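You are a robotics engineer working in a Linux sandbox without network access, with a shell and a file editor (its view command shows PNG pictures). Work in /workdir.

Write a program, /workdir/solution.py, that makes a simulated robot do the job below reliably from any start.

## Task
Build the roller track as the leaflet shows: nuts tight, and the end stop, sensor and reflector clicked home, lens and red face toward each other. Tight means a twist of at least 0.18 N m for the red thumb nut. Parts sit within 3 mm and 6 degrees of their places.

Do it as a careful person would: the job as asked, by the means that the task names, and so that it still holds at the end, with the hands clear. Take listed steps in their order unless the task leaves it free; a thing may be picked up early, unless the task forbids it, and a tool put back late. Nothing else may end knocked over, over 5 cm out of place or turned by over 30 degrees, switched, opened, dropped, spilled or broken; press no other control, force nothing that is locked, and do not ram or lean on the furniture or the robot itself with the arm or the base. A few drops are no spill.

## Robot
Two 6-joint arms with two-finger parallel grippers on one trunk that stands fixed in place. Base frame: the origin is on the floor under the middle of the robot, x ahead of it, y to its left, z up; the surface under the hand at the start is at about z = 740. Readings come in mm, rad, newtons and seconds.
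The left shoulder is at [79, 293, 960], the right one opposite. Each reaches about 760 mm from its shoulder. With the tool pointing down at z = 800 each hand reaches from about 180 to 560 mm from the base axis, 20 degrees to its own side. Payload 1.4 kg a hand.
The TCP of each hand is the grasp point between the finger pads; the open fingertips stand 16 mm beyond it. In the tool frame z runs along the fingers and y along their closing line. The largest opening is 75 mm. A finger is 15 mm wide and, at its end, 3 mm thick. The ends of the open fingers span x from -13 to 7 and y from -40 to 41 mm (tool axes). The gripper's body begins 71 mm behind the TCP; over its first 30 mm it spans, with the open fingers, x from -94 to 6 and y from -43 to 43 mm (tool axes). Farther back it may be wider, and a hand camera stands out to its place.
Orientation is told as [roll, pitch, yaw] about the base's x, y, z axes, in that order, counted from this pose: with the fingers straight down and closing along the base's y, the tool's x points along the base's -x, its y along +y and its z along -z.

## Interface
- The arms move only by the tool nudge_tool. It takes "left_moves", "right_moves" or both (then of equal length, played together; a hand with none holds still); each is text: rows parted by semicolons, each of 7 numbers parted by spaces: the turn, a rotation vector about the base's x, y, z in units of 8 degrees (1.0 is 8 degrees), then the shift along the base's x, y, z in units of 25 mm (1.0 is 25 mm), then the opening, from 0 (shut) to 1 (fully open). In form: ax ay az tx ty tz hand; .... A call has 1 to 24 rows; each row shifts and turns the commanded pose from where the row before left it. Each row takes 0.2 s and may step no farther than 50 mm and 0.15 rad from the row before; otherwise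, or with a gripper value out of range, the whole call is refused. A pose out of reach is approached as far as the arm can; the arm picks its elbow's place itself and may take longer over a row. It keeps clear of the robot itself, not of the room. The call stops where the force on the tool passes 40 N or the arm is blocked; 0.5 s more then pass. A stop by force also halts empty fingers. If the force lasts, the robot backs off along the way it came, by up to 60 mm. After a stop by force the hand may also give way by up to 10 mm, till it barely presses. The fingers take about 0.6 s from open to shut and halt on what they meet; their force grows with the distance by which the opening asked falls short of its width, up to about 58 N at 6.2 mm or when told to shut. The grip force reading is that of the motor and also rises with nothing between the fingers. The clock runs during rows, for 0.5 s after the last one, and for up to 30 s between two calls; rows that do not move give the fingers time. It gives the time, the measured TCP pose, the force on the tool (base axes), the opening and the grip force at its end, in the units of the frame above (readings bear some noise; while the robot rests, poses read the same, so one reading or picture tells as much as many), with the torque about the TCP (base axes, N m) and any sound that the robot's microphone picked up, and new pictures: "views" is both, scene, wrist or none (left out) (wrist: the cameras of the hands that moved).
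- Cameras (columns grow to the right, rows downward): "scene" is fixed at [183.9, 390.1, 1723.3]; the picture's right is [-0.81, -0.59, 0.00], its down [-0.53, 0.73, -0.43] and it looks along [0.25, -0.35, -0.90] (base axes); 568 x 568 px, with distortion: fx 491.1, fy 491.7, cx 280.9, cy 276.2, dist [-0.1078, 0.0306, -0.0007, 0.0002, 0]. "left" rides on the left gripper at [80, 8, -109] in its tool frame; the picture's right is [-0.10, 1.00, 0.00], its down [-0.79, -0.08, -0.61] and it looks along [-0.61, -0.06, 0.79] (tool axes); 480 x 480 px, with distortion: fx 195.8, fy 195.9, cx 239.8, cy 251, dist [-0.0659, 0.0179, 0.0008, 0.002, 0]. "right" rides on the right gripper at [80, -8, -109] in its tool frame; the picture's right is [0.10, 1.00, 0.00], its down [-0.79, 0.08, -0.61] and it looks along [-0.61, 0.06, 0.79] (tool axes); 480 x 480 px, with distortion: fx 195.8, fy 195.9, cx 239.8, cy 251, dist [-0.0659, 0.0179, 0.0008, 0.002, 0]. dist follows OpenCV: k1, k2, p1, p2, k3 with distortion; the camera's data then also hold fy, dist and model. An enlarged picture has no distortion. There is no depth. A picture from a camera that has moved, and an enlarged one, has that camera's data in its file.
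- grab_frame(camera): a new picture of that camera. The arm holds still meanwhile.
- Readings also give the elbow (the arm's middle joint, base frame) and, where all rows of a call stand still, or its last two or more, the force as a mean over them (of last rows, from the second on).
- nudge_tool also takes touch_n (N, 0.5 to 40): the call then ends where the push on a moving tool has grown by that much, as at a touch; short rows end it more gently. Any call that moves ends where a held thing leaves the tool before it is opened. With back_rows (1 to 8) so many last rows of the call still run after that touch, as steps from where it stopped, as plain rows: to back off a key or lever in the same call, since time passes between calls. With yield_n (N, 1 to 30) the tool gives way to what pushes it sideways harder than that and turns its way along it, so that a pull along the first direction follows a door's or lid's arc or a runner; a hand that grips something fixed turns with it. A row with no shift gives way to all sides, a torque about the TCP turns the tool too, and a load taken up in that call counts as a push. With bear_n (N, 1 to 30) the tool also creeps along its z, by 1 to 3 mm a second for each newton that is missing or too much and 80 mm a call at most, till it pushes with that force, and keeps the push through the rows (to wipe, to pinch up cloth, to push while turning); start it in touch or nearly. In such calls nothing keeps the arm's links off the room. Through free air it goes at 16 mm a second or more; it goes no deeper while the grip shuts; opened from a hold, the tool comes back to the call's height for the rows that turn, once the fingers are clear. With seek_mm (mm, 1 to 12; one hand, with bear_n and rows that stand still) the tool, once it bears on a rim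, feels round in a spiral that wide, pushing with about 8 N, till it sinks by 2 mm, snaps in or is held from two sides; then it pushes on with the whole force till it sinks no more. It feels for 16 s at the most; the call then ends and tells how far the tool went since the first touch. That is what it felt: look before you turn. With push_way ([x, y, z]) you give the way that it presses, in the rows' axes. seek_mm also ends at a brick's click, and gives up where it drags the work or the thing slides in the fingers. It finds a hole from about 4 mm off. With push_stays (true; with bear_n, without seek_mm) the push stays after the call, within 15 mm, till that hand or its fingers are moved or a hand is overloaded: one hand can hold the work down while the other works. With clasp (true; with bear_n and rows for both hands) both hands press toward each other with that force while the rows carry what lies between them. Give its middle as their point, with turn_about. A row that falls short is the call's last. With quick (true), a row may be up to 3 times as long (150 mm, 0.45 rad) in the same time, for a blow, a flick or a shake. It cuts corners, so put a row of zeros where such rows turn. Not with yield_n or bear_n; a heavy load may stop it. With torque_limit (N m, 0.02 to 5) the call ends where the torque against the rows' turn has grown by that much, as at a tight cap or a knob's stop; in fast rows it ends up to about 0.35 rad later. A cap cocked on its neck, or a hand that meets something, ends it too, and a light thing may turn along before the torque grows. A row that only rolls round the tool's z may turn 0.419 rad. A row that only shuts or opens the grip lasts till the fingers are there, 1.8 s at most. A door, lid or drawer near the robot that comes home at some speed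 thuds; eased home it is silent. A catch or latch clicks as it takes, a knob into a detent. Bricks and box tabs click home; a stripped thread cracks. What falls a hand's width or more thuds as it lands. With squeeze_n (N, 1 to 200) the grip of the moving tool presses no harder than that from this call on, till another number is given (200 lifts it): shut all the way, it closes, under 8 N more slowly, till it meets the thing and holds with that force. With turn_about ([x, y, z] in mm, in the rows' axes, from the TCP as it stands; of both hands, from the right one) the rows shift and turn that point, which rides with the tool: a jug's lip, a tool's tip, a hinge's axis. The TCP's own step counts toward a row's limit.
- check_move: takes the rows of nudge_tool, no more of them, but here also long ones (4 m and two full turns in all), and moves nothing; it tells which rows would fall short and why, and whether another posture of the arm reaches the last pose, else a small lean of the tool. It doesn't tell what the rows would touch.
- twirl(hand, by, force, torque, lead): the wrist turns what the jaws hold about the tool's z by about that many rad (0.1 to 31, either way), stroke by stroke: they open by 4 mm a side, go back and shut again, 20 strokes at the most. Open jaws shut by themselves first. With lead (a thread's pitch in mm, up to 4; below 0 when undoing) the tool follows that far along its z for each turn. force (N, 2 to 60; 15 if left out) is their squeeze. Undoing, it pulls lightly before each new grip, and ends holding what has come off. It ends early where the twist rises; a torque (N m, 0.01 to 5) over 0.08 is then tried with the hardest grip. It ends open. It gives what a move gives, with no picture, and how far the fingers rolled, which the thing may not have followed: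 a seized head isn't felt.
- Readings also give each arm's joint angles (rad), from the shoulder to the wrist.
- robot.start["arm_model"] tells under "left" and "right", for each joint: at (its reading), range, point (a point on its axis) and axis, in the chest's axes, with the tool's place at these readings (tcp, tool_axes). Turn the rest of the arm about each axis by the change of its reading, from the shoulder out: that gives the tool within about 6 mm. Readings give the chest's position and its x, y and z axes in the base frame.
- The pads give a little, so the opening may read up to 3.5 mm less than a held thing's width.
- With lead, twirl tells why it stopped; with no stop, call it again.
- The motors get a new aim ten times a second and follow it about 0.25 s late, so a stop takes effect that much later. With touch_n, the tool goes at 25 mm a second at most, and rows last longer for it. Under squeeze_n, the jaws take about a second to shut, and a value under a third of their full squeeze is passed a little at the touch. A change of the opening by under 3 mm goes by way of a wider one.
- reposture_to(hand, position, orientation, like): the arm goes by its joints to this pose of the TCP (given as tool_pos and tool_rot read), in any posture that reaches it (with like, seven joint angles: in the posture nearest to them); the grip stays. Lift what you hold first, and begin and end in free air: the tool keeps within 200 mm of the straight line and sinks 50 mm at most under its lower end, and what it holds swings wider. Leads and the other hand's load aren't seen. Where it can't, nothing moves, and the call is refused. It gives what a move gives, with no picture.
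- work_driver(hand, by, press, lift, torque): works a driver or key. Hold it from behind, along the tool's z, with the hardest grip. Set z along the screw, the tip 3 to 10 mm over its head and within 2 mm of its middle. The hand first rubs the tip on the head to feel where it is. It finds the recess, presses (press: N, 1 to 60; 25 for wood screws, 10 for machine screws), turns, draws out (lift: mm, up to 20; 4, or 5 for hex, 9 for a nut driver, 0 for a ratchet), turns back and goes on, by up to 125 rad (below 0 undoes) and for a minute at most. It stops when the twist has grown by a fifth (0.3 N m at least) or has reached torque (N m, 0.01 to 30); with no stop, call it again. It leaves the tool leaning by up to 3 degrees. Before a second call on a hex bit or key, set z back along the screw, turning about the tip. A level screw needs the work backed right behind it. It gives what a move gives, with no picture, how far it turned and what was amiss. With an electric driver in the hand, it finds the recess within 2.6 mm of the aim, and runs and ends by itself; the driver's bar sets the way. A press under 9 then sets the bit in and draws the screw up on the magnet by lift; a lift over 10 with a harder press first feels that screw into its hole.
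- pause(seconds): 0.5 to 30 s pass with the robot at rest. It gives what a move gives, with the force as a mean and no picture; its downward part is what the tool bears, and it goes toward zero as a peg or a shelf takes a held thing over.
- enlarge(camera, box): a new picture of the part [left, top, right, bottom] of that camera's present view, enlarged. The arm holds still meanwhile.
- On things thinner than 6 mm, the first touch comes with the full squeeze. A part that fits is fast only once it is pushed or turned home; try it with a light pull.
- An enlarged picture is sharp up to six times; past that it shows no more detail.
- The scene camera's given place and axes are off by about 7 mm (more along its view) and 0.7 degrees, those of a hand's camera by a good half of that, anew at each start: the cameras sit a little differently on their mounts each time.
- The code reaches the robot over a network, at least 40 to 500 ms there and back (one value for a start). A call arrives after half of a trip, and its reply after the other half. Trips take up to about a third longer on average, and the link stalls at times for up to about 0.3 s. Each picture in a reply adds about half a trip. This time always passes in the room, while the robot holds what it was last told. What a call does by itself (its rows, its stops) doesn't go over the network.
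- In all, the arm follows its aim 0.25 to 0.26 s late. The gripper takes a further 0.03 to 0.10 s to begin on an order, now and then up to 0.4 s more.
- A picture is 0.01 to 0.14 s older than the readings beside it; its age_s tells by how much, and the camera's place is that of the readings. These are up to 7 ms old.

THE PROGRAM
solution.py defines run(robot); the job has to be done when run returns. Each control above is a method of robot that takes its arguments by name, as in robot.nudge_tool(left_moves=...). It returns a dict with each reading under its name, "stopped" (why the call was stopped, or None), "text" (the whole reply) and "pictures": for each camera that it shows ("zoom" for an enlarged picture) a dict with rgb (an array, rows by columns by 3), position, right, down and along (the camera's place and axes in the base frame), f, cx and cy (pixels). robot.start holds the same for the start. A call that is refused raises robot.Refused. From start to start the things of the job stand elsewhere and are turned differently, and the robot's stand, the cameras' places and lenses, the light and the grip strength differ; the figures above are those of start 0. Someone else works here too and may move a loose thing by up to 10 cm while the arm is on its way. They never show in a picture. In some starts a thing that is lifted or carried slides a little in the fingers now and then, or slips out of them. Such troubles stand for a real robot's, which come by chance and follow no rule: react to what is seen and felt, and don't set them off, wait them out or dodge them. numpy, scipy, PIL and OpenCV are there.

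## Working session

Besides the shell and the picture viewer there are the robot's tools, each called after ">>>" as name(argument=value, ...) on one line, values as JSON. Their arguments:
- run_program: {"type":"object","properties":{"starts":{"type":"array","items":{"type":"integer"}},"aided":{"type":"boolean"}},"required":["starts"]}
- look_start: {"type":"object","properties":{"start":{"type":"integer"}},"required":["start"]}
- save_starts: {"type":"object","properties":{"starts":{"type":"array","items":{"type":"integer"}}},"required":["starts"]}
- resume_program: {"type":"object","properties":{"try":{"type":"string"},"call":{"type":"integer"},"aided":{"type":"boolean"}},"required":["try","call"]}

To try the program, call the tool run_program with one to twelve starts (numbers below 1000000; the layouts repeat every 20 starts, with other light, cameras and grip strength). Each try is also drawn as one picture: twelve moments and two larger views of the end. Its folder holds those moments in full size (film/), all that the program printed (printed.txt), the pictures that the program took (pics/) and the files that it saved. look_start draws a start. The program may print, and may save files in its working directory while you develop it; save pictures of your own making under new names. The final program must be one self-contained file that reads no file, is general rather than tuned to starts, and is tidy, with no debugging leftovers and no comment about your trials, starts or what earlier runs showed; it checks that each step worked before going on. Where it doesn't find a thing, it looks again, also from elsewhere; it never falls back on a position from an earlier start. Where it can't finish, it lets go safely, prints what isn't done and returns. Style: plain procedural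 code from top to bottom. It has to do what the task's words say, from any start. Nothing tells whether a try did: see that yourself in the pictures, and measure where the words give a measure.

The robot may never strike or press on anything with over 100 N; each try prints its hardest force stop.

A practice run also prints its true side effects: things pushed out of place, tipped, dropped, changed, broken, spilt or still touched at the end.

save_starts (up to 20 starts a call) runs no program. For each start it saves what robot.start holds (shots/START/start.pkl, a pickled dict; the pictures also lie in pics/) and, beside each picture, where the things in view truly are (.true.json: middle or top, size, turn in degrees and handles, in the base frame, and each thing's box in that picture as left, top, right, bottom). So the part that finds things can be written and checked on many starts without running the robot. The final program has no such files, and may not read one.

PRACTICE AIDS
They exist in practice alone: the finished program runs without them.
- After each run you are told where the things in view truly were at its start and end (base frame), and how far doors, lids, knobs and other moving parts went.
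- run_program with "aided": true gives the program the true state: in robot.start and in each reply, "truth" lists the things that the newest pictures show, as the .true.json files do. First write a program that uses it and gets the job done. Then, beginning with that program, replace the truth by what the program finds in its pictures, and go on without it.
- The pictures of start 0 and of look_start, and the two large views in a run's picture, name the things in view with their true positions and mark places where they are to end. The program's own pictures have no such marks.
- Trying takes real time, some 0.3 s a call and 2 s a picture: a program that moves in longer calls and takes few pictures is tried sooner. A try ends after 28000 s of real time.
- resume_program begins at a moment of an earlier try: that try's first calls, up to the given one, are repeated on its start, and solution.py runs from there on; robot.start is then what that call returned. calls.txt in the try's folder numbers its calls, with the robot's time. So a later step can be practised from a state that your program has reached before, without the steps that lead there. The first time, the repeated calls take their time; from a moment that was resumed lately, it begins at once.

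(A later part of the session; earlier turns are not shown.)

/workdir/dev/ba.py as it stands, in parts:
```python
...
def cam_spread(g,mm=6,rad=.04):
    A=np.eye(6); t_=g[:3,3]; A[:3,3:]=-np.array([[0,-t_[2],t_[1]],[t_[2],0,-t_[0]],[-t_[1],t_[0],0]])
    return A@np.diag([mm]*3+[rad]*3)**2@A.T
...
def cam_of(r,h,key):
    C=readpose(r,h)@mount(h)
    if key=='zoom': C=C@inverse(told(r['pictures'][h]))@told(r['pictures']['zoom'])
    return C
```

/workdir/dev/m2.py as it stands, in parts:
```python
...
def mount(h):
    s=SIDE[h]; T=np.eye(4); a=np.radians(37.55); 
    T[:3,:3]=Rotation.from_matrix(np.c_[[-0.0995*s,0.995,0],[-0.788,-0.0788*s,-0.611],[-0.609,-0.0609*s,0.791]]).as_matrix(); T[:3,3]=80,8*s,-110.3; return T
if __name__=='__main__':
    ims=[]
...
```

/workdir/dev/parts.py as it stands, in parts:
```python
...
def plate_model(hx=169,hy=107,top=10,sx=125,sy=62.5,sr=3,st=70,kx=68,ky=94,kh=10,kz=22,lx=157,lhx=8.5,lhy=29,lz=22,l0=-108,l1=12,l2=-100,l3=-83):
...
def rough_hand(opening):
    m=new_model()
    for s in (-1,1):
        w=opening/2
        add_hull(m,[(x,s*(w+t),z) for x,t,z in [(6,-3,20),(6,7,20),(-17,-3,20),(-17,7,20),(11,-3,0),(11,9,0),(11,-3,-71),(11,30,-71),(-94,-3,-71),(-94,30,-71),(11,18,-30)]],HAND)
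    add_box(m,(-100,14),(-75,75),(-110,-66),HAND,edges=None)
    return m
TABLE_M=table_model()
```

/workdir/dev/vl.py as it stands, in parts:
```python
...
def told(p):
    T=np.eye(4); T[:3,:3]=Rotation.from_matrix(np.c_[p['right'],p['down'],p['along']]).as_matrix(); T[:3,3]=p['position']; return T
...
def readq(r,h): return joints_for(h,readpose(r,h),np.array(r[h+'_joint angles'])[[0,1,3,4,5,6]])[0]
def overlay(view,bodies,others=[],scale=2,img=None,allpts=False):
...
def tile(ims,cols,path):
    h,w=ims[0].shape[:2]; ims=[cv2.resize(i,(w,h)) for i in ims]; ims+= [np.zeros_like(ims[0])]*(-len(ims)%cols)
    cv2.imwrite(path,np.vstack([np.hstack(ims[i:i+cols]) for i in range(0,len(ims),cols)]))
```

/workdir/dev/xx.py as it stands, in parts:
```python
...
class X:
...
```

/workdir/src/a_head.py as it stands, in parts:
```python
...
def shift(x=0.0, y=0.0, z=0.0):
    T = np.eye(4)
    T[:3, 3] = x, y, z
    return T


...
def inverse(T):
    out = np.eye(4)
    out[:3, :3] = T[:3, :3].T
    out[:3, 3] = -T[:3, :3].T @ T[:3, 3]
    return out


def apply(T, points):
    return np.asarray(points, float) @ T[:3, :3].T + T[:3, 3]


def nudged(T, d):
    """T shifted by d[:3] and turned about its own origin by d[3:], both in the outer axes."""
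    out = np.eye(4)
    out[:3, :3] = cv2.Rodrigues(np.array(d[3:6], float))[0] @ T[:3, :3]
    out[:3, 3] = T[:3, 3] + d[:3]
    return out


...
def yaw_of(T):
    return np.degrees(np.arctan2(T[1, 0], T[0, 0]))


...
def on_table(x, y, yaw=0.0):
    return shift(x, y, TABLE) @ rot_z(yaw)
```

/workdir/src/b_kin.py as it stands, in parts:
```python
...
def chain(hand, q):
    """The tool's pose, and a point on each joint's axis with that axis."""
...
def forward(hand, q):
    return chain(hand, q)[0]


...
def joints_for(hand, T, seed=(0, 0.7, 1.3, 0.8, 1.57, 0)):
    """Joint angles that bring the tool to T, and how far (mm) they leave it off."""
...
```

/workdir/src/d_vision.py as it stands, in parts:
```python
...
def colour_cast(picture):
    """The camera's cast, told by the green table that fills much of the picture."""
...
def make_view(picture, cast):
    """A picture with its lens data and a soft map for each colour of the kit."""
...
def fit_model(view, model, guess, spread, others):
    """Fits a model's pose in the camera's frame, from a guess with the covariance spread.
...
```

View /workdir/tmp/a.png

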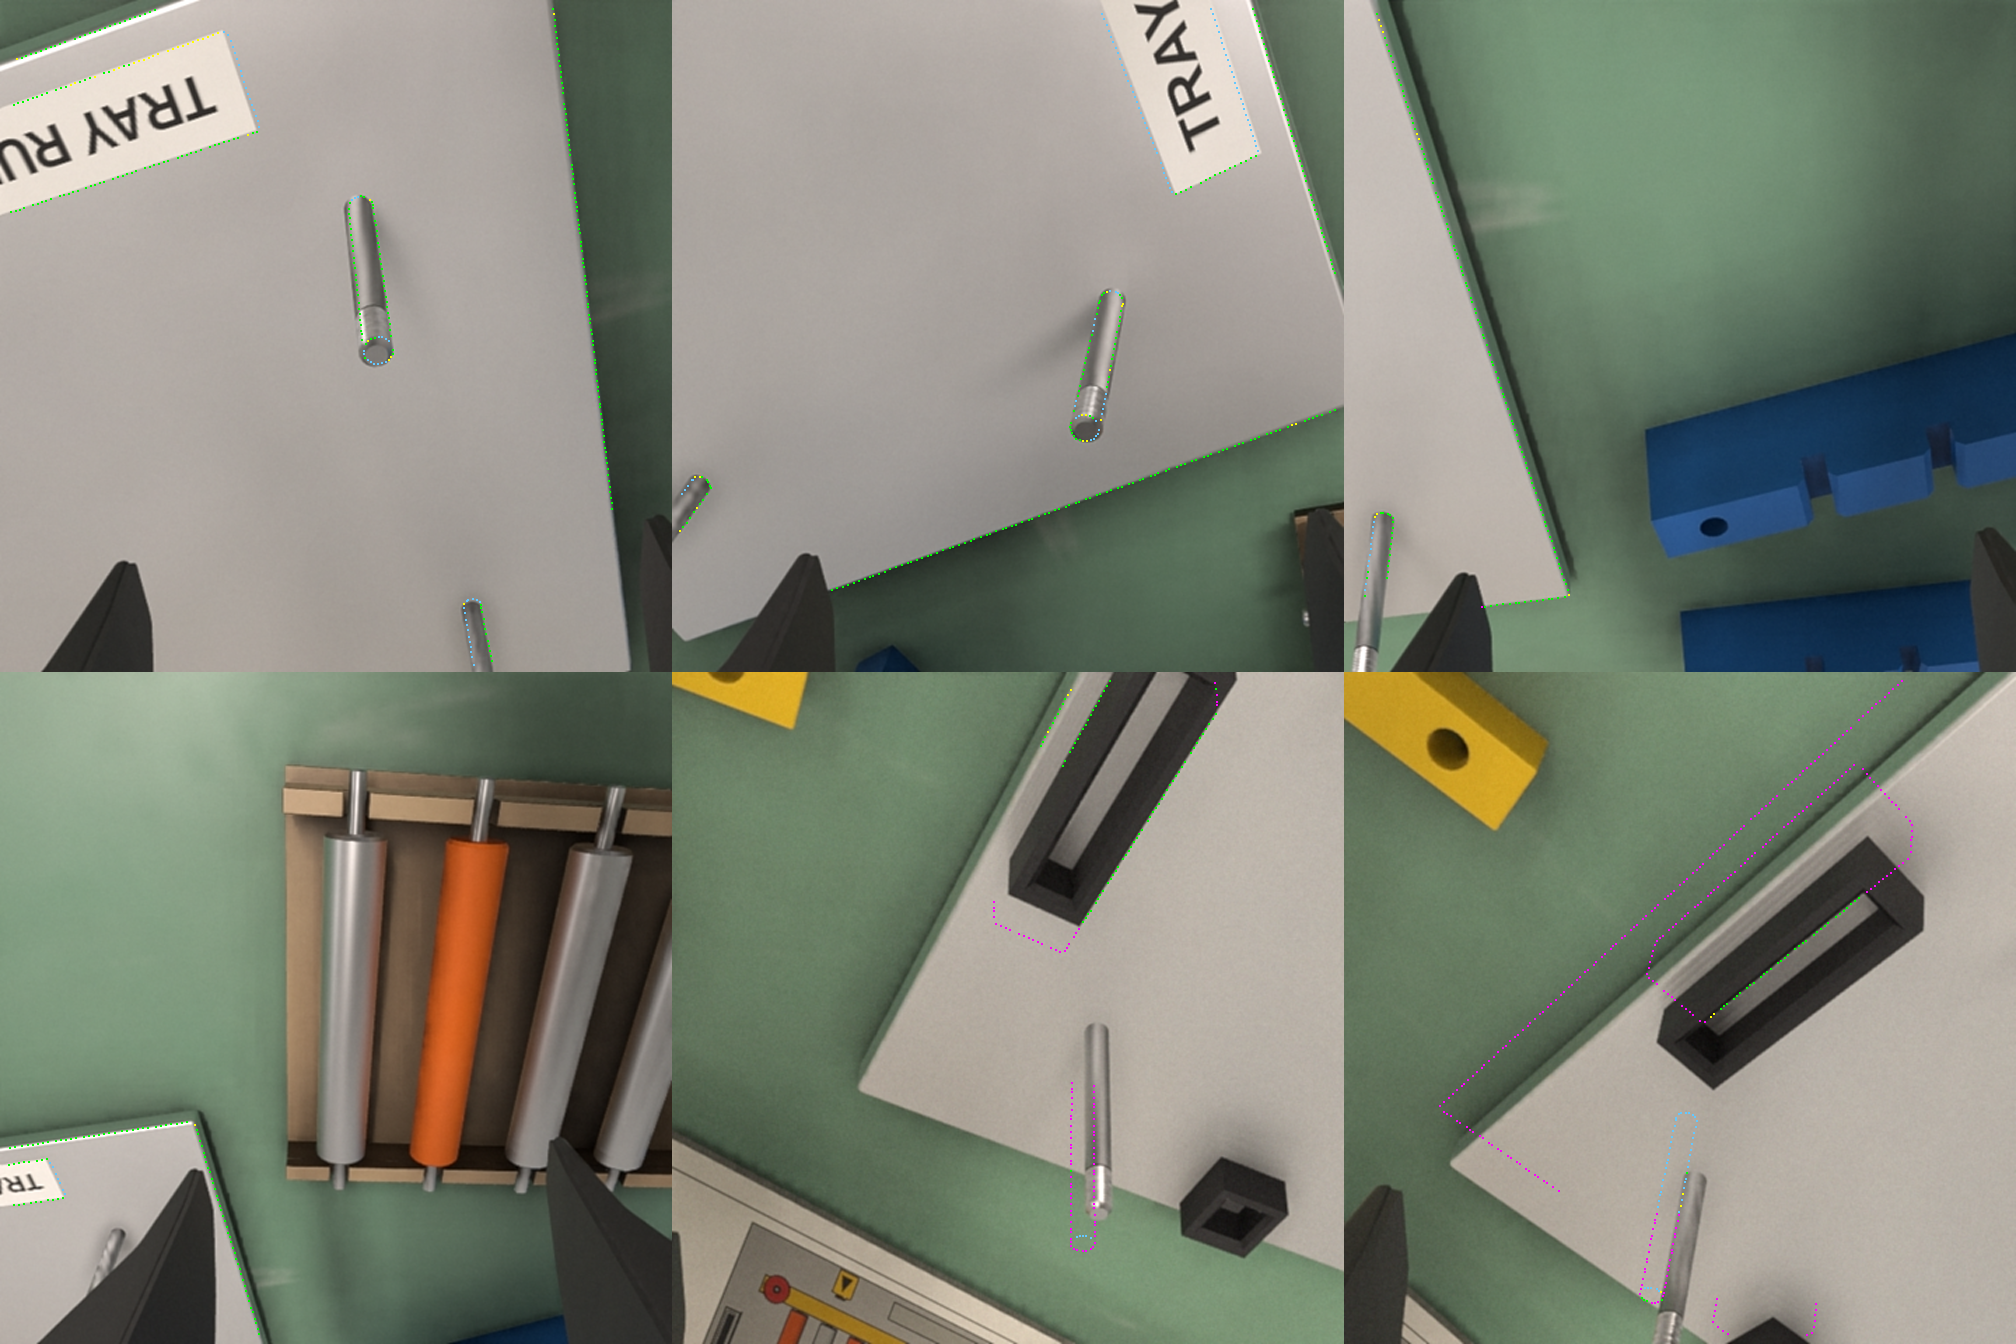

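```bash
cd /workdir/dev; cat > t3.py <<'E'
from ba import *
L=pickle.load(open(f'../runs/007_start3/log.pkl','rb'))
pm=plate_model(169.4,107.5,10,125,62,3,68,64,94,10.1,22,155.8,8.1,29,22,-110,10,-100.7,-82.5); P=on_table(585,70,-90)
for i in (55,56,63,64,70):
    r=L[i]; h=r['cmd'][0]; print(i,r['stopped'],r['time_s'],{k:v for k,v in r['pictures'][h].items() if k not in('rgb','right','down','along','dist')},{k:v for k,v in r['pictures']['zoom'].items() if k not in('rgb','right','down','along','dist')})
    print(r[h+'_tool_pos'],r['cmd'][1],r[h+'_joint angles'],np.array(L[i-1][h+'_joint angles']))
    for key in (h,'zoom'):
        p=r['pictures'][key]; v=make_view(p,colour_cast(r['pictures'][h])); C=cam_of(r,h,key); oth=[(rough_hand(75),inverse(mount(h))),(TABLE_M,inverse(C))]; g=inverse(C)@P
        T,H,sh,n=fit_model(v,pm,g,cam_spread(g),oth); print('  ',key,round(sh,2),n,gap(P@inverse(T),C)*[1,1,1,57.3,57.3,57.3])
E
python3 t3.py; sed -n 98,106p ../runs/007_start3/calls.txt | cut -c1-400
```

```text
55 None 135.2 {'position': array([433.2, 217.1, 962.2]), 'f': 195.8, 'cx': 239.8, 'cy': 251.0, 'fy': 195.9, 'model': 'radial', 'age_s': 0.041} {'position': array([433.2, 217.3, 962.2]), 'f': 714.2, 'cx': 257.5, 'cy': 479.9, 'age_s': 0.051}
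[530.0, 191.3, 868.3] [529.25 188.01 868.16] [0.225, 0.916, 0.0, 0.927, 1.115, 1.578, 0.047] [-0.31  0.23  0.    1.5   1.41  1.57 -0.31]
   left 0.95 216 [-2.42 -7.59  0.93  2.24 -0.78  0.03]
   zoom 1.0 119 [-8.07 -2.74 -1.06  0.92 -2.09 -0.17]
56 None 138.5 {'position': array([470.6, 131.7, 964.9]), 'f': 195.8, 'cx': 239.8, 'cy': 251.0, 'fy': 195.9, 'model': 'radial', 'age_s': 0.043} {'position': array([470.6, 131.7, 965.2]), 'f': 687.9, 'cx': 258.8, 'cy': 471.6, 'age_s': 0.024}
[523.9, 201.0, 859.9] [523.22 198.63 866.79] [0.119, 0.744, 0.0, 1.292, 0.948, 1.566, 1.328] [0.23 0.92 0.   0.93 1.11 1.58 0.05]
   left 0.97 160 [ 1.21 -6.88 -2.33  2.18 -0.3  -0.58]
   zoom 0.99 147 [ 0.43  3.56  4.   -0.85 -0.45 -0.47]
63 None 164.1 {'position': array([ 442.9, -166.6, 1001.5]), 'f': 195.8, 'cx': 239.8, 'cy': 251.0, 'fy': 195.9, 'model': 'radial', 'age_s': 0.054} {'position': array([ 444.7, -166.2,  997.2]), 'f': 951.3, 'cx': 259.9, 'cy': 538.1, 'age_s': 0.041}
[538.6, -122.7, 915.1] [ 539.29 -122.1   918.39] [0.351, 1.094, 0.0, 0.401, 1.4, 1.56, -0.002] [-0.31  0.23  0.    1.49  1.43  1.56 -0.3 ]
   right 0.58 77 [ 2.82 -0.99  2.84  3.01 -5.96  1.21]
   zoom 0.57 95 [ 5.73  1.32  3.06  2.71 -6.11  1.12]
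64 None 165.9 {'position': array([ 465.8, -181.6,  983.1]), 'f': 195.8, 'cx': 239.8, 'cy': 251.0, 'fy': 195.9, 'model': 'radial', 'age_s': 0.041} {'position': array([ 466.3, -181.3,  982.7]), 'f': 878.9, 'cx': 277.0, 'cy': 498.0, 'age_s': 0.051}
[547.1, -119.0, 893.9] [ 570.33 -105.72  869.09] [0.384, 1.178, 0.0, 0.326, 1.401, 1.587, -0.284] [ 0.35  1.09  0.    0.4   1.4   1.56 -0.  ]
   right 0.92 169 [ 1.98  2.43 -4.28  1.79 -3.16  0.99]
   zoom 0.96 325 [ -2.83   6.44 -17.42   0.76  -3.29   0.49]
70 None 185.4 {'position': array([ 439.5, -132.4,  967.5]), 'f': 195.8, 'cx': 239.8, 'cy': 251.0, 'fy': 195.9, 'model': 'radial', 'age_s': 0.027} {'position': array([ 440.3, -132.2,  967.7]), 'f': 1077.0, 'cx': 194.6, 'cy': 684.0, 'age_s': 0.041}
[543.9, -175.6, 891.1] [ 562.82 -160.    854.92] [0.206, 0.684, 0.0, 1.279, 0.801, 1.635, 0.867] [0.48 0.13 0.   2.08 0.58 1.67 0.98]
   right 0.95 149 [-3.12 -2.8  -8.3   0.63 -2.74  1.51]
   zoom 1.0 39 [-0.06 -0.53  0.49 -0.15 -0.49  1.72]
```

```bash
cd /workdir/dev; sed -i 's/^def plate_model(.*/def plate_model(hx=169.4,hy=107.5,top=12,sx=125,sy=62,sr=2.8,st=70,kx=64,ky=94,kh=10.1,kz=24,lx=155.8,lhx=8.1,lhy=29,lz=24,l0=-110,l1=10,l2=-100.7,l3=-82.5):/' parts.py; cat > t4.py <<'E'
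from ba import *
pm=plate_model(); out={}
for s,P in ((3,on_table(585,70,-90)),(0,on_table(560,-90,-90)),(7,on_table(635,-165,-90))):
    L=pickle.load(open(f'../runs/007_start{s}/log.pkl','rb')); rows=[]; prev={h:readq(L[0],h) for h in HANDS}
    for rep in range(2):
      rows=[]; Ps=[]
      for i,r in enumerate(L[1:55],1):
        h=r['cmd'][0]; p=r['pictures'][h]; cast=colour_cast(p)
        v=make_view(p,cast); C=cam_of(r,h,h)
        oth=[(rough_hand(75),inverse(mount(h))),(TABLE_M,inverse(C))]; g=inverse(C)@P
        S=cam_spread(g); 
        if rep==0: S=S+np.diag([15,15,15,.03,.03,.03])**2
        T,H,sh,n=fit_model(v,pm,g,S,oth); q=readq(r,h)
        Tc=np.eye(4); Tc[:3,:3]=r['cmd'][2]; Tc[:3,3]=r['cmd'][1]
        if sh>.8 and n>100: rows.append(dict(i=i,h=h,T=T,H=H,q=q,dq=q-prev[h],qc=joints_for(h,Tc,q)[0],F=r[h+'_wrist_force'],Tq=r[h+'_wrist_torque'])); X=C@T; Ps.append([X[0,3],X[1,3],yaw_of(X)])
        prev[h]=q
      P=on_table(*np.median(Ps,0))
    print(s,len(rows),np.median(Ps,0)); out[s]=(P,rows)
pickle.dump(out,open('../tmp/cal.pkl','wb'))
E
python3 t4.py
cat > t5.py <<'E'
from ba import *
from scipy.optimize import least_squares
out=pickle.load(open('../tmp/cal.pkl','rb'))
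def gravity(h,q):
    T,P,A=chain(h,q)
    ms=[(1,(P[1]+P[2])/2,1.0),(2,(P[2]+P[3])/2,0.9),(3,P[4],0.4),(4,apply(T,[-44,0,-130]),0.4),(5,apply(T,[-30,0,-80]),0.6)]
    tau=np.zeros(6)
    for j in range(6):
        for k,c,m in ms:
            if k>=j: tau[j]+=np.cross(c-P[j],[0,0,-9.81*m])@A[j]/1000
    return tau
if __name__=='__main__':
  for s,(P0,rows) in out.items():
    for r in rows: r['g']=gravity(r['h'],r['q'])
    def pred(x,r,use):
        h=r['h']; y=x[3:].reshape(2,-1)[HANDS.index(h)]
        dq=y[:6]+('sag' in use)*y[12:18]*r['g']+('back' in use)*y[18:24]*np.sign(r['dq'])+('gsign' in use)*y[24:30]*np.tanh(r['g']/.05)+('scale' in use)*y[30:36]*(r['q']-[0,.7,1.3,.8,1.57,0])
        F=forward(h,r['q']+dq)
        if 'base' in use: F=nudged(shift(60,300*SIDE[h],960),y[36:42])@shift(-60,-300*SIDE[h],-960)@F
        return F@nudged(mount(h),y[6:12])
    sig=np.r_[10,10,.05,np.tile(np.r_[[.03]*6,4,4,4,.01,.01,.01,[.01]*3,[.03]*3,[.02]*6,[.02]*6,[.02]*6,3,3,3,.01,.01,.01],2)]
    def errs(x,use):
        P=nudged(P0,[x[0],x[1],0,0,0,x[2]])
        return np.array([gap(P@inverse(r['T']),pred(x,r,use)) for r in rows])
    for use in ([],['sag'],['sag','back'],['sag','back','gsign'],['sag','back','gsign','scale'],['sag','back','gsign','scale','base']):
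        res=least_squares(lambda x:np.r_[(errs(x,use)/[1,1,1,.004,.004,.004]).ravel(),x/sig],np.zeros(len(sig)),x_scale=sig,max_nfev=6)
        e=errs(res.x,use)*[1,1,1,57.3,57.3,57.3]; hs=np.array([r['h'] for r in rows])
        print(s,use,*[np.sqrt((e[hs==h]**2).mean(0)) for h in HANDS])
        if len(use)==3:
            for k in range(2):
                y=res.x[3:].reshape(2,-1)[k]; print('     off',y[:6]*57.3,'mount',y[6:12]*[1,1,1,57.3,57.3,57.3],'\n     sag',y[12:18]*57.3,'back',y[18:24]*57.3,'gsign',y[24:30]*57.3)
E
time python3 t5.py
```

```text
3 54 [583.57  64.38 -90.84]
0 54 [537.5  -78.66 -90.27]
7 52 [ 596.1  -136.21  -89.83]
3 [] [0.73 0.61 0.61 0.16 0.14 0.18] [2.03 1.29 2.8  0.52 0.86 0.19]
3 ['sag'] [0.65 0.61 0.59 0.13 0.14 0.16] [2.06 1.28 2.82 0.51 0.85 0.18]
3 ['sag', 'back'] [0.55 0.48 0.49 0.12 0.14 0.1 ] [1.75 1.24 2.6  0.47 0.76 0.14]
3 ['sag', 'back', 'gsign'] [0.55 0.49 0.49 0.12 0.14 0.1 ] [1.73 1.24 2.6  0.47 0.76 0.14]
     off [-0.28 -0.13 -0.33 -0.13  2.51  0.34] mount [-0.25 -4.29 -2.07 -0.1   0.1   0.15] 
     sag [ 0.    0.02  0.08  0.35 -0.82 -0.07] back [-0.11 -0.06 -0.02 -0.04 -0.05 -0.04] gsign [-0.   -0.06 -0.15 -0.06 -0.02 -0.01]
     off [ 0.64  0.53 -2.25 -0.28 -0.91 -1.58] mount [-3.61 -0.2   3.25 -0.32 -0.17 -0.16] 
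     sag [-0.    0.02  0.4  -1.92 -0.27 -0.08] back [-0.11 -0.2   0.06 -0.25 -0.13  0.01] gsign [-0.    0.23 -1.   -0.13 -0.15  0.08]
3 ['sag', 'back', 'gsign', 'scale'] [0.48 0.51 0.49 0.12 0.13 0.09] [1.62 1.3  2.47 0.44 0.72 0.15]
3 ['sag', 'back', 'gsign', 'scale', 'base'] [0.4  0.54 0.46 0.09 0.11 0.08] [1.61 1.31 2.46 0.44 0.72 0.14]
0 [] [0.88 0.92 0.56 0.13 0.11 0.14] [1.91 1.38 3.69 0.25 0.86 0.2 ]
0 ['sag'] [0.87 0.87 0.56 0.1  0.11 0.13] [2.08 1.18 3.55 0.24 0.83 0.19]
0 ['sag', 'back'] [0.82 0.7  0.46 0.11 0.11 0.11] [1.92 0.92 3.43 0.24 0.81 0.12]
0 ['sag', 'back', 'gsign'] [0.82 0.69 0.45 0.12 0.11 0.09] [1.92 0.92 3.43 0.24 0.8  0.12]
     off [ 0.9  -0.57  0.26 -0.02  0.43  3.8 ] mount [ 2.65 -2.72 -0.38 -0.31  0.06 -0.29] 
     sag [-0.    0.06  0.04  0.09  0.87 -0.05] back [-0.08 -0.07 -0.05 -0.02 -0.02 -0.02] gsign [-0.   -0.25  0.12 -0.01 -0.05  0.25]
     off [-1.82 -0.55  1.    2.69 -0.58  3.78] mount [-1.96  1.16  4.9  -0.27 -0.48  0.37] 
     sag [-0.    0.15 -0.28 -0.08 -1.41  0.02] back [-0.18 -0.22 -0.17 -0.02 -0.12 -0.05] gsign [-0.   -0.24  0.44  1.55  0.09 -0.07]
0 ['sag', 'back', 'gsign', 'scale'] [0.72 0.69 0.42 0.1  0.11 0.08] [1.96 0.84 2.29 0.2  0.65 0.12]
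0 ['sag', 'back', 'gsign', 'scale', 'base'] [0.62 0.61 0.4  0.09 0.1  0.08] [1.93 0.74 2.28 0.2  0.64 0.11]
7 [] [1.86 1.83 4.12 0.79 0.81 0.18] [3.04 2.27 4.17 0.43 1.54 0.18]
7 ['sag'] [1.76 1.87 3.96 0.71 0.71 0.18] [3.47 1.92 4.43 0.36 1.34 0.18]
7 ['sag', 'back'] [1.46 1.82 3.89 0.67 0.7  0.16] [3.05 1.58 4.45 0.36 1.27 0.13]
7 ['sag', 'back', 'gsign'] [1.46 1.82 3.89 0.66 0.7  0.16] [3.05 1.58 4.44 0.36 1.27 0.14]
     off [-0.7   0.94  6.22  1.86 -0.79 -1.47] mount [ 3.92 -0.87  3.56  0.21 -0.22  0.21] 
     sag [-0.    0.03 -2.14  1.89  0.74  0.11] back [-0.12  0.16 -0.02  0.16 -0.05  0.01] gsign [-0.    0.42  2.77  0.83 -0.03 -0.12]
     off [ 0.69 -0.6  -2.13  3.92  2.52 -0.4 ] mount [-0.85  1.59 16.21  0.65  0.2  -0.11] 
     sag [ 0.    0.3  -0.13  1.89  1.58  0.05] back [-0.12  0.25  0.38  0.56  0.12 -0.12] gsign [-0.   -0.26 -0.95  1.75 -0.1   0.07]
7 ['sag', 'back', 'gsign', 'scale'] [1.34 1.76 3.73 0.62 0.66 0.17] [3.05 1.3  4.09 0.27 0.96 0.12]
7 ['sag', 'back', 'gsign', 'scale', 'base'] [1.39 1.71 3.7  0.61 0.62 0.16] [2.99 1.51 3.83 0.26 0.91 0.13]
real	1m44.500s
user	1m52.776s
sys	0m0.109s
```

```bash
cd /workdir/dev; cat > t6.py <<'E'
from t5 import *
def lin(rows,P0,cols,sig):
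    x=np.zeros(len(sig)); w=np.ones(len(rows)); W=1/np.array([1,1,1,.004,.004,.004])
    def pred(x,r):
        y=x[3:]; dq=y[:6]+y[12:18]*r['g']+y[18:24]*np.sign(r['dq'])
        return forward(r['h'],r['q']+dq)@nudged(mount(r['h']),y[6:12])
    def errs(x):
        P=nudged(P0,[x[0],x[1],0,0,0,x[2]]); return np.array([gap(P@inverse(r['T']),pred(x,r)) for r in rows])
    J=np.stack([(errs(x+np.eye(len(x))[k]*sig[k]*1e-2)-errs(x))/(sig[k]*1e-2) for k in range(len(x))],-1)
    for it in range(10):
        e=errs(x); w=1/(1+((e*W)**2).mean(1)/(1 if it>3 else 9))**2 if it else w
        A=(J*W[:,None]*np.sqrt(w)[:,None,None]).reshape(-1,len(x)); b=(e*W*np.sqrt(w)[:,None]).ravel()
        x=x-np.linalg.solve(A.T@A+np.diag(sig**-2.),A.T@b+x/sig**2)
    return x,errs(x),w
for s,(P0,rows) in out.items():
  for r in rows: r['g']=gravity(r['h'],r['q'])
  L=pickle.load(open(f'../runs/007_start{s}/log.pkl','rb'))
  for h in HANDS:
    rr=[r for r in rows if r['h']==h]
    x,e,w=lin(rr,P0,None,np.r_[10,10,.05,[.03]*6,4,4,4,.01,.01,.01,[.003]*3,[.01]*3,[.003]*6]); e=e*[1,1,1,57.3,57.3,57.3]; y=x[3:]
    print(s,h,'rms',np.sqrt((e[w>.3]**2).mean(0)),'plate',x[:3],'\n   off',y[:6]*57.3,'mount',y[6:12]*[1,1,1,57.3,57.3,57.3],'\n   sag',y[12:18]*57.3,'back',y[18:24]*57.3)
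    for r,ee,ww in zip(rr,e,w):
        if ww<.3: print('      ',r['i'],ee,'q',r['q'],'qread',np.array(L[r['i']][h+'_joint angles'])[[1,3,4]],'qc',r['qc'][1:4],'dq',r['dq'][1:4])
E
time python3 t6.py
```

```text
3 left rms [0.47 0.54 0.43 0.1  0.09 0.1 ] plate [0.83 3.51 0.01] 
   off [ 1.04 -0.26  0.02 -0.32  2.35  0.09] mount [-0.29 -4.45 -2.39 -0.17  0.11  0.19] 
   sag [ 0.    0.01  0.03  0.28 -0.35  0.  ] back [-0.11 -0.06 -0.03 -0.03 -0.01 -0.03]
       6 [ 0.29 -0.71  1.24  0.41  0.05  0.12] q [ 0.54  0.69  1.34  0.76  1.59 -1.24] qread [0.69 1.34 0.76] qc [0.71 1.33 0.76] dq [ 0.2  -0.09 -0.07]
       13 [ 1.05 -0.62  0.68  0.3   0.34  0.11] q [ 0.59  0.78  1.22  0.81  1.87 -0.83] qread [0.78 1.22 0.81] qc [0.76 1.23 0.81] dq [ 0.06 -0.11  0.04]
3 right rms [0.56 0.41 0.38 0.07 0.07 0.06] plate [9.31 8.16 0.02] 
   off [-0.07  0.27 -0.24 -1.85 -0.76 -1.65] mount [-3.69 -0.48  3.4  -0.42  0.03 -0.15] 
   sag [ 0.    0.01 -0.01 -0.16 -0.05  0.  ] back [-0.13 -0.02 -0.02  0.   -0.07 -0.05]
       38 [-0.98  4.    3.66  0.81 -1.21  0.08] q [0.66 1.15 0.5  0.93 1.8  0.03] qread [1.15 0.5  0.92] qc [1.13 0.58 0.88] dq [ 1.04 -1.44  0.39]
       39 [-0.89  0.26 -3.33 -0.4   0.7  -0.04] q [0.48 0.81 0.67 1.43 1.65 1.64] qread [0.81 0.67 1.43] qc [0.79 0.66 1.43] dq [-0.34  0.18  0.5 ]
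       41 [ 0.89 -0.1   7.04  2.08 -3.68 -0.24] q [ 0.45  1.12  0.42  1.24  1.54 -0.15] qread [1.12 0.44 1.23] qc [1.08 0.5  1.18] dq [ 0.54 -1.14  0.77]
       42 [ -9.55  -4.96 -11.3   -1.18   2.3   -0.36] q [ 0.44  0.97  0.79  0.97  1.53 -0.15] qread [0.97 0.79 0.97] qc [0.94 0.82 0.96] dq [-0.16  0.37 -0.27]
       47 [-1.63  1.9   0.43 -0.08  0.04  0.3 ] q [0.47 0.67 1.29 0.78 1.58 1.62] qread [0.67 1.29 0.78] qc [0.66 1.3  0.79] dq [-0.01  0.01  0.01]
       51 [ 2.06 -1.56  0.28 -0.26  0.11 -0.28] q [0.63 0.51 1.48 0.72 1.71 1.74] qread [0.51 1.48 0.72] qc [0.49 1.5  0.7 ] dq [-0.13  0.16 -0.04]
0 left rms [0.68 0.54 0.46 0.1  0.1  0.1 ] plate [-0.51 -0.51  0.01] 
   off [-0.31 -0.51  0.2   0.13  0.59  4.2 ] mount [ 2.55 -3.   -0.11 -0.34  0.11 -0.33] 
   sag [0.   0.04 0.02 0.07 0.29 0.06] back [-0.08 -0.04 -0.02 -0.02 -0.03 -0.04]
       18 [-0.89  1.66 -0.31 -0.12 -0.14 -0.26] q [0.62 0.76 1.23 0.73 1.91 1.52] qread [0.76 1.23 0.73] qc [0.78 1.21 0.74] dq [ 0.25  0.08 -0.4 ]
0 right rms [0.42 0.58 0.32 0.13 0.1  0.12] plate [-14.39  -3.5   -0.01] 
   off [-0.99  0.21  0.49  3.45 -0.38  3.87] mount [-1.18  2.27  3.06 -0.49 -0.1   0.33] 
   sag [ 0.   -0.01  0.01  0.09 -0.13 -0.07] back [-0.15 -0.11 -0.05 -0.06 -0.02 -0.03]
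       30 [-12.5   -1.82 -20.46  -0.99   4.84  -0.03] q [0.2  1.1  0.59 1.36 1.57 1.32] qread [1.1  0.59 1.36] qc [1.13 0.58 1.4 ] dq [ 0.69 -1.12  0.79]
       38 [-2.27  1.31  1.58  0.22 -0.16  0.02] q [0.13 0.77 0.9  1.21 1.63 1.1 ] qread [0.77 0.9  1.21] qc [0.78 0.88 1.22] dq [ 0.51 -0.76  0.39]
7 left rms [0.9  0.61 0.6  0.1  0.1  0.09] plate [-15.46   8.7   -0.  ] 
   off [-1.06  1.58 -0.86  2.64 -0.76 -1.38] mount [ 3.75  0.28 -1.04  0.08 -0.3   0.15] 
   sag [ 0.   -0.03 -0.04  0.49  0.12 -0.07] back [-0.17 -0.04 -0.02  0.   -0.07 -0.04]
       1 [-4.86  2.39 -0.86 -0.32 -0.9   0.4 ] q [ 0.64  0.67  1.08  0.87  1.6  -1.37] qread [0.67 1.09 0.86] qc [0.68 1.06 0.87] dq [-0.44  0.55 -0.12]
       2 [-1.1  -0.5  -1.73 -0.32 -0.36  0.09] q [0.59 0.85 0.81 0.95 1.59 0.02] qread [0.85 0.81 0.95] qc [0.86 0.82 0.95] dq [ 0.18 -0.28  0.09]
       6 [ -4.12   3.54 -19.03   2.79   2.84   0.02] q [ 0.75  1.06  0.49  1.08  1.61 -1.16] qread [1.06 0.49 1.08] qc [1.07 0.51 1.09] dq [ 0.27 -0.59  0.42]
       7 [-1.9   0.13  0.68 -0.05 -0.46  0.12] q [ 0.66  1.04  0.74  0.9   1.66 -1.17] qread [1.04 0.73 0.9 ] qc [1.01 0.76 0.89] dq [-0.02  0.24 -0.18]
       8 [-1.1  -0.37 -1.72 -0.15 -0.2   0.08] q [ 0.71  0.84  0.79  1.11  1.69 -0.74] qread [0.84 0.78 1.11] qc [0.82 0.8  1.11] dq [-0.2   0.05  0.21]
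       10 [-2.67  6.66 -7.23  1.3   1.48  0.33] q [ 0.77  1.19  0.47  0.93  1.75 -0.19] qread [1.19 0.47 0.94] qc [1.2  0.47 0.94] dq [ 0.12 -0.23  0.13]
       13 [-0.25  0.26 -2.17 -0.41 -0.28 -0.05] q [ 0.7   0.77  0.99  0.82  1.74 -0.14] qread [0.77 0.99 0.82] qc [0.78 0.99 0.82] dq [ 0.17 -0.31  0.09]
       14 [ 1.54 -0.54  0.1   0.3   0.15  0.24] q [0.67 0.84 0.75 1.12 1.64 1.63] qread [0.84 0.75 1.12] qc [0.82 0.76 1.11] dq [ 0.06 -0.24  0.3 ]
       20 [ -3.36   6.7  -12.14   2.78   2.74   0.35] q [0.82 1.09 0.33 1.28 1.71 0.29] qread [1.08 0.35 1.27] qc [1.17 0.26 1.37] dq [ 0.16 -0.35  0.2 ]
       26 [ 0.1   0.01 -2.13 -0.2  -0.26  0.06] q [0.63 0.62 1.25 0.75 1.65 0.13] qread [0.62 1.25 0.75] qc [0.59 1.28 0.74] dq [-0.47  0.71 -0.25]
7 right rms [0.83 0.59 0.61 0.11 0.13 0.1 ] plate [-20.34  -5.81  -0.02] 
   off [-0.38  1.12 -0.07  4.14  2.59 -0.79] mount [-2.18  2.79  8.99  0.31 -0.03 -0.21] 
   sag [ 0.   -0.06 -0.02 -0.11 -0.1  -0.02] back [-0.14 -0.07 -0.05 -0.05 -0.   -0.12]
       31 [-0.53  1.17  1.11 -0.16  0.31 -0.13] q [0.12 0.89 0.79 1.14 1.65 0.18] qread [0.89 0.79 1.14] qc [0.9  0.77 1.15] dq [ 0.27 -0.74  0.66]
       33 [ -9.84  -0.85 -14.81  -0.51   4.09  -0.01] q [ 0.09  0.97  0.56  1.3   1.47 -0.4 ] qread [0.97 0.55 1.31] qc [1.   0.52 1.39] dq [ 0.1  -0.31  0.22]
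       35 [ 9.41  2.04  9.68  0.17 -3.14 -0.03] q [ 0.08  0.35  1.66  0.64  1.44 -0.76] qread [0.35 1.66 0.63] qc [0.34 1.68 0.62] dq [-0.03 -0.01 -0.07]
       36 [-7.99 -3.2  -9.25 -1.04  3.62 -0.17] q [ 0.23  0.97  0.73  1.05  1.52 -0.12] qread [0.96 0.73 1.05] qc [0.99 0.69 1.08] dq [ 0.61 -0.93  0.42]
       37 [-18.97  -5.03 -17.1   -1.35   4.82   0.03] q [ 0.22  1.13  0.37  1.26  1.52 -0.12] qread [1.13 0.36 1.27] qc [1.2  0.26 1.34] dq [ 0.16 -0.36  0.21]
       38 [-4.86 -1.33 -6.97 -0.78  3.38 -0.12] q [ 0.21  0.9   0.74  1.07  1.52 -0.1 ] qread [0.9  0.74 1.07] qc [0.88 0.75 1.05] dq [-0.23  0.37 -0.19]
       39 [ 1.54 -0.3   1.11 -0.37  0.22 -0.03] q [0.08 0.33 1.77 0.59 1.38 0.92] qread [0.33 1.77 0.59] qc [0.32 1.78 0.58] dq [-0.57  1.03 -0.48]
       41 [-0.32  0.55 -1.23  0.48 -0.27 -0.23] q [-0.02  0.63  0.89  1.35  1.41 -0.54] qread [0.63 0.89 1.35] qc [0.66 0.86 1.37] dq [ 0.04 -0.22  0.31]
       42 [-0.74 -1.43 -2.2   0.33 -0.33 -0.32] q [-0.02  0.63  0.91  1.34  1.41 -0.54] qread [0.63 0.91 1.34] qc [0.62 0.91 1.34] dq [-0.    0.02 -0.01]
       51 [-1.82  0.53 -1.18 -0.38  0.54 -0.16] q [ 0.07  0.97  0.83  1.08  1.41 -0.52] qread [0.97 0.83 1.08] qc [0.99 0.78 1.11] dq [ 0.4  -0.25  0.  ]
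       53 [-2.69  2.31 -0.75 -0.47 -0.51 -0.18] q [ 0.06  0.82  0.9   1.15  1.4  -0.57] qread [0.82 0.91 1.15] qc [0.81 0.91 1.16] dq [-0.14  0.05  0.1 ]
       54 [-2.83 -1.1  -0.02 -0.19  0.26 -0.03] q [ 0.23  1.04  0.67  1.32  1.56 -1.68] qread [1.04 0.67 1.32] qc [1.07 0.64 1.34] dq [ 0.22 -0.23  0.17]
real	0m2.424s
user	0m2.406s
sys	0m0.169s
```

```bash
cd /workdir/dev; cat > t7.py <<'E'
from t5 import *
P0,rows=out[7]; L=pickle.load(open(f'../runs/007_start7/log.pkl','rb')); pm=plate_model(); ims=[]
for i in range(31,40):
    r=L[i]; h='right'; rr=[x for x in rows if x['i']==i]
    print(i,r['time_s'],r['pictures'][h]['age_s'],np.array(r['right_joint angles']),r['right_wrist_force'],r['right_wrist_torque'],r['right_tool_pos'],r['cmd'][1],r['stopped'],rr and gap(P0@inverse(rr[0]['T']),cam_of(r,h,h))*[1,1,1,57.3,57.3,57.3], gap(told(r['pictures'][h]),cam_of(r,h,h))*[1,1,1,57.3,57.3,57.3])
    p=r['pictures'][h]; v=make_view(p,colour_cast(p))
    if i in (33,34,35,36,37,39): ims.append(overlay(v,[(pm,rr[0]['T'])] if rr else [],[(rough_hand(75),inverse(mount(h))),(TABLE_M,inverse(cam_of(r,h,h)))],scale=1.3))
tile(ims,3,'../tmp/a.png')
E
python3 t7.py
```

```text
31 72.9 0.023 [0.13 0.89 0.   0.79 1.14 1.65 0.18] [-12.4, -1.2, -2.7] [0.01, -0.05, 0.06] [567.6, -242.0, 918.7] [ 566.81 -245.2   915.92] None [16.7  -1.4  -4.12 -3.82  4.35  1.12] [-0.8  -0.01 -0.79 -0.06 -0.02 -0.25]
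32 74.0 0.027 [0.11 0.87 0.   0.87 1.09 1.63 0.18] [6.7, 1.7, 1.4] [-0.05, 0.0, -0.04] [564.1, -247.4, 904.6] [ 564.67 -248.86  913.54] None [17.47 -1.23 -5.12 -3.76  4.39  1.03] [-0.55 -0.4  -1.27  0.02 -0.   -0.23]
33 75.8 0.032 [ 0.09  0.97  0.    0.55  1.31  1.47 -0.4 ] [-13.7, -1.0, -3.6] [0.02, -0.43, -0.08] [572.9, -251.6, 938.6] [ 558.38 -254.92  930.92] None [  6.65  -0.03 -18.36  -3.96   7.87   1.15] [-0.65 -0.26 -0.96 -0.07  0.   -0.19]
34 77.2 0.015 [-0.02  0.39  0.    1.67  0.71  1.26 -0.61] [7.8, 0.0, -0.1] [-0.07, 0.09, -0.03] [481.0, -282.5, 907.8] [ 483.22 -283.42  918.62] None [] [-1.05  0.33 -1.07 -0.02  0.07 -0.24]
35 78.6 0.041 [ 0.08  0.35  0.    1.66  0.63  1.44 -0.76] [7.4, -0.4, 1.3] [0.08, 0.07, 0.0] [504.8, -274.4, 927.9] [ 502.42 -274.08  926.78] None [25.78  0.98  2.84 -3.    0.98  0.16] [-1.1   0.3  -1.39  0.02  0.02 -0.23]
36 80.4 0.025 [ 0.23  0.96  0.    0.73  1.05  1.52 -0.12] [-11.6, -3.2, -3.2] [0.01, -0.06, 0.06] [584.6, -173.3, 901.3] [ 584.14 -170.97  898.81] None [  8.88  -6.41 -13.82  -5.09   6.97   0.68] [-0.88  0.01 -1.26 -0.05  0.05 -0.24]
37 81.3 0.039 [ 0.22  1.13  0.    0.36  1.27  1.51 -0.12] [-6.8, -0.8, -0.9] [-0.01, -0.07, -0.03] [592.2, -175.2, 910.0] [ 590.   -176.53  903.77] None [ -2.78  -5.78 -21.51  -5.33   8.19   1.02] [-0.6   0.14 -1.5   0.04  0.06 -0.2 ]
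38 82.3 0.02 [ 0.21  0.9   0.    0.74  1.07  1.52 -0.1 ] [11.1, 3.1, 3.4] [-0.01, 0.06, 0.01] [583.7, -185.1, 929.9] [ 587.1  -186.34  940.74] None [ 11.96  -2.33 -12.41  -4.79   6.95   0.9 ] [-0.79  0.02 -1.02  0.03  0.04 -0.22]
39 84.8 0.037 [0.08 0.33 0.   1.77 0.59 1.38 0.92] [3.2, 0.1, 0.4] [-0.07, 0.04, 0.04] [477.7, -200.2, 918.7] [ 478.53 -200.49  922.55] None [ 22.02  -1.95 -11.79  -3.78   4.61   0.89] [-0.68  0.19 -1.02 -0.08  0.05 -0.22]
```

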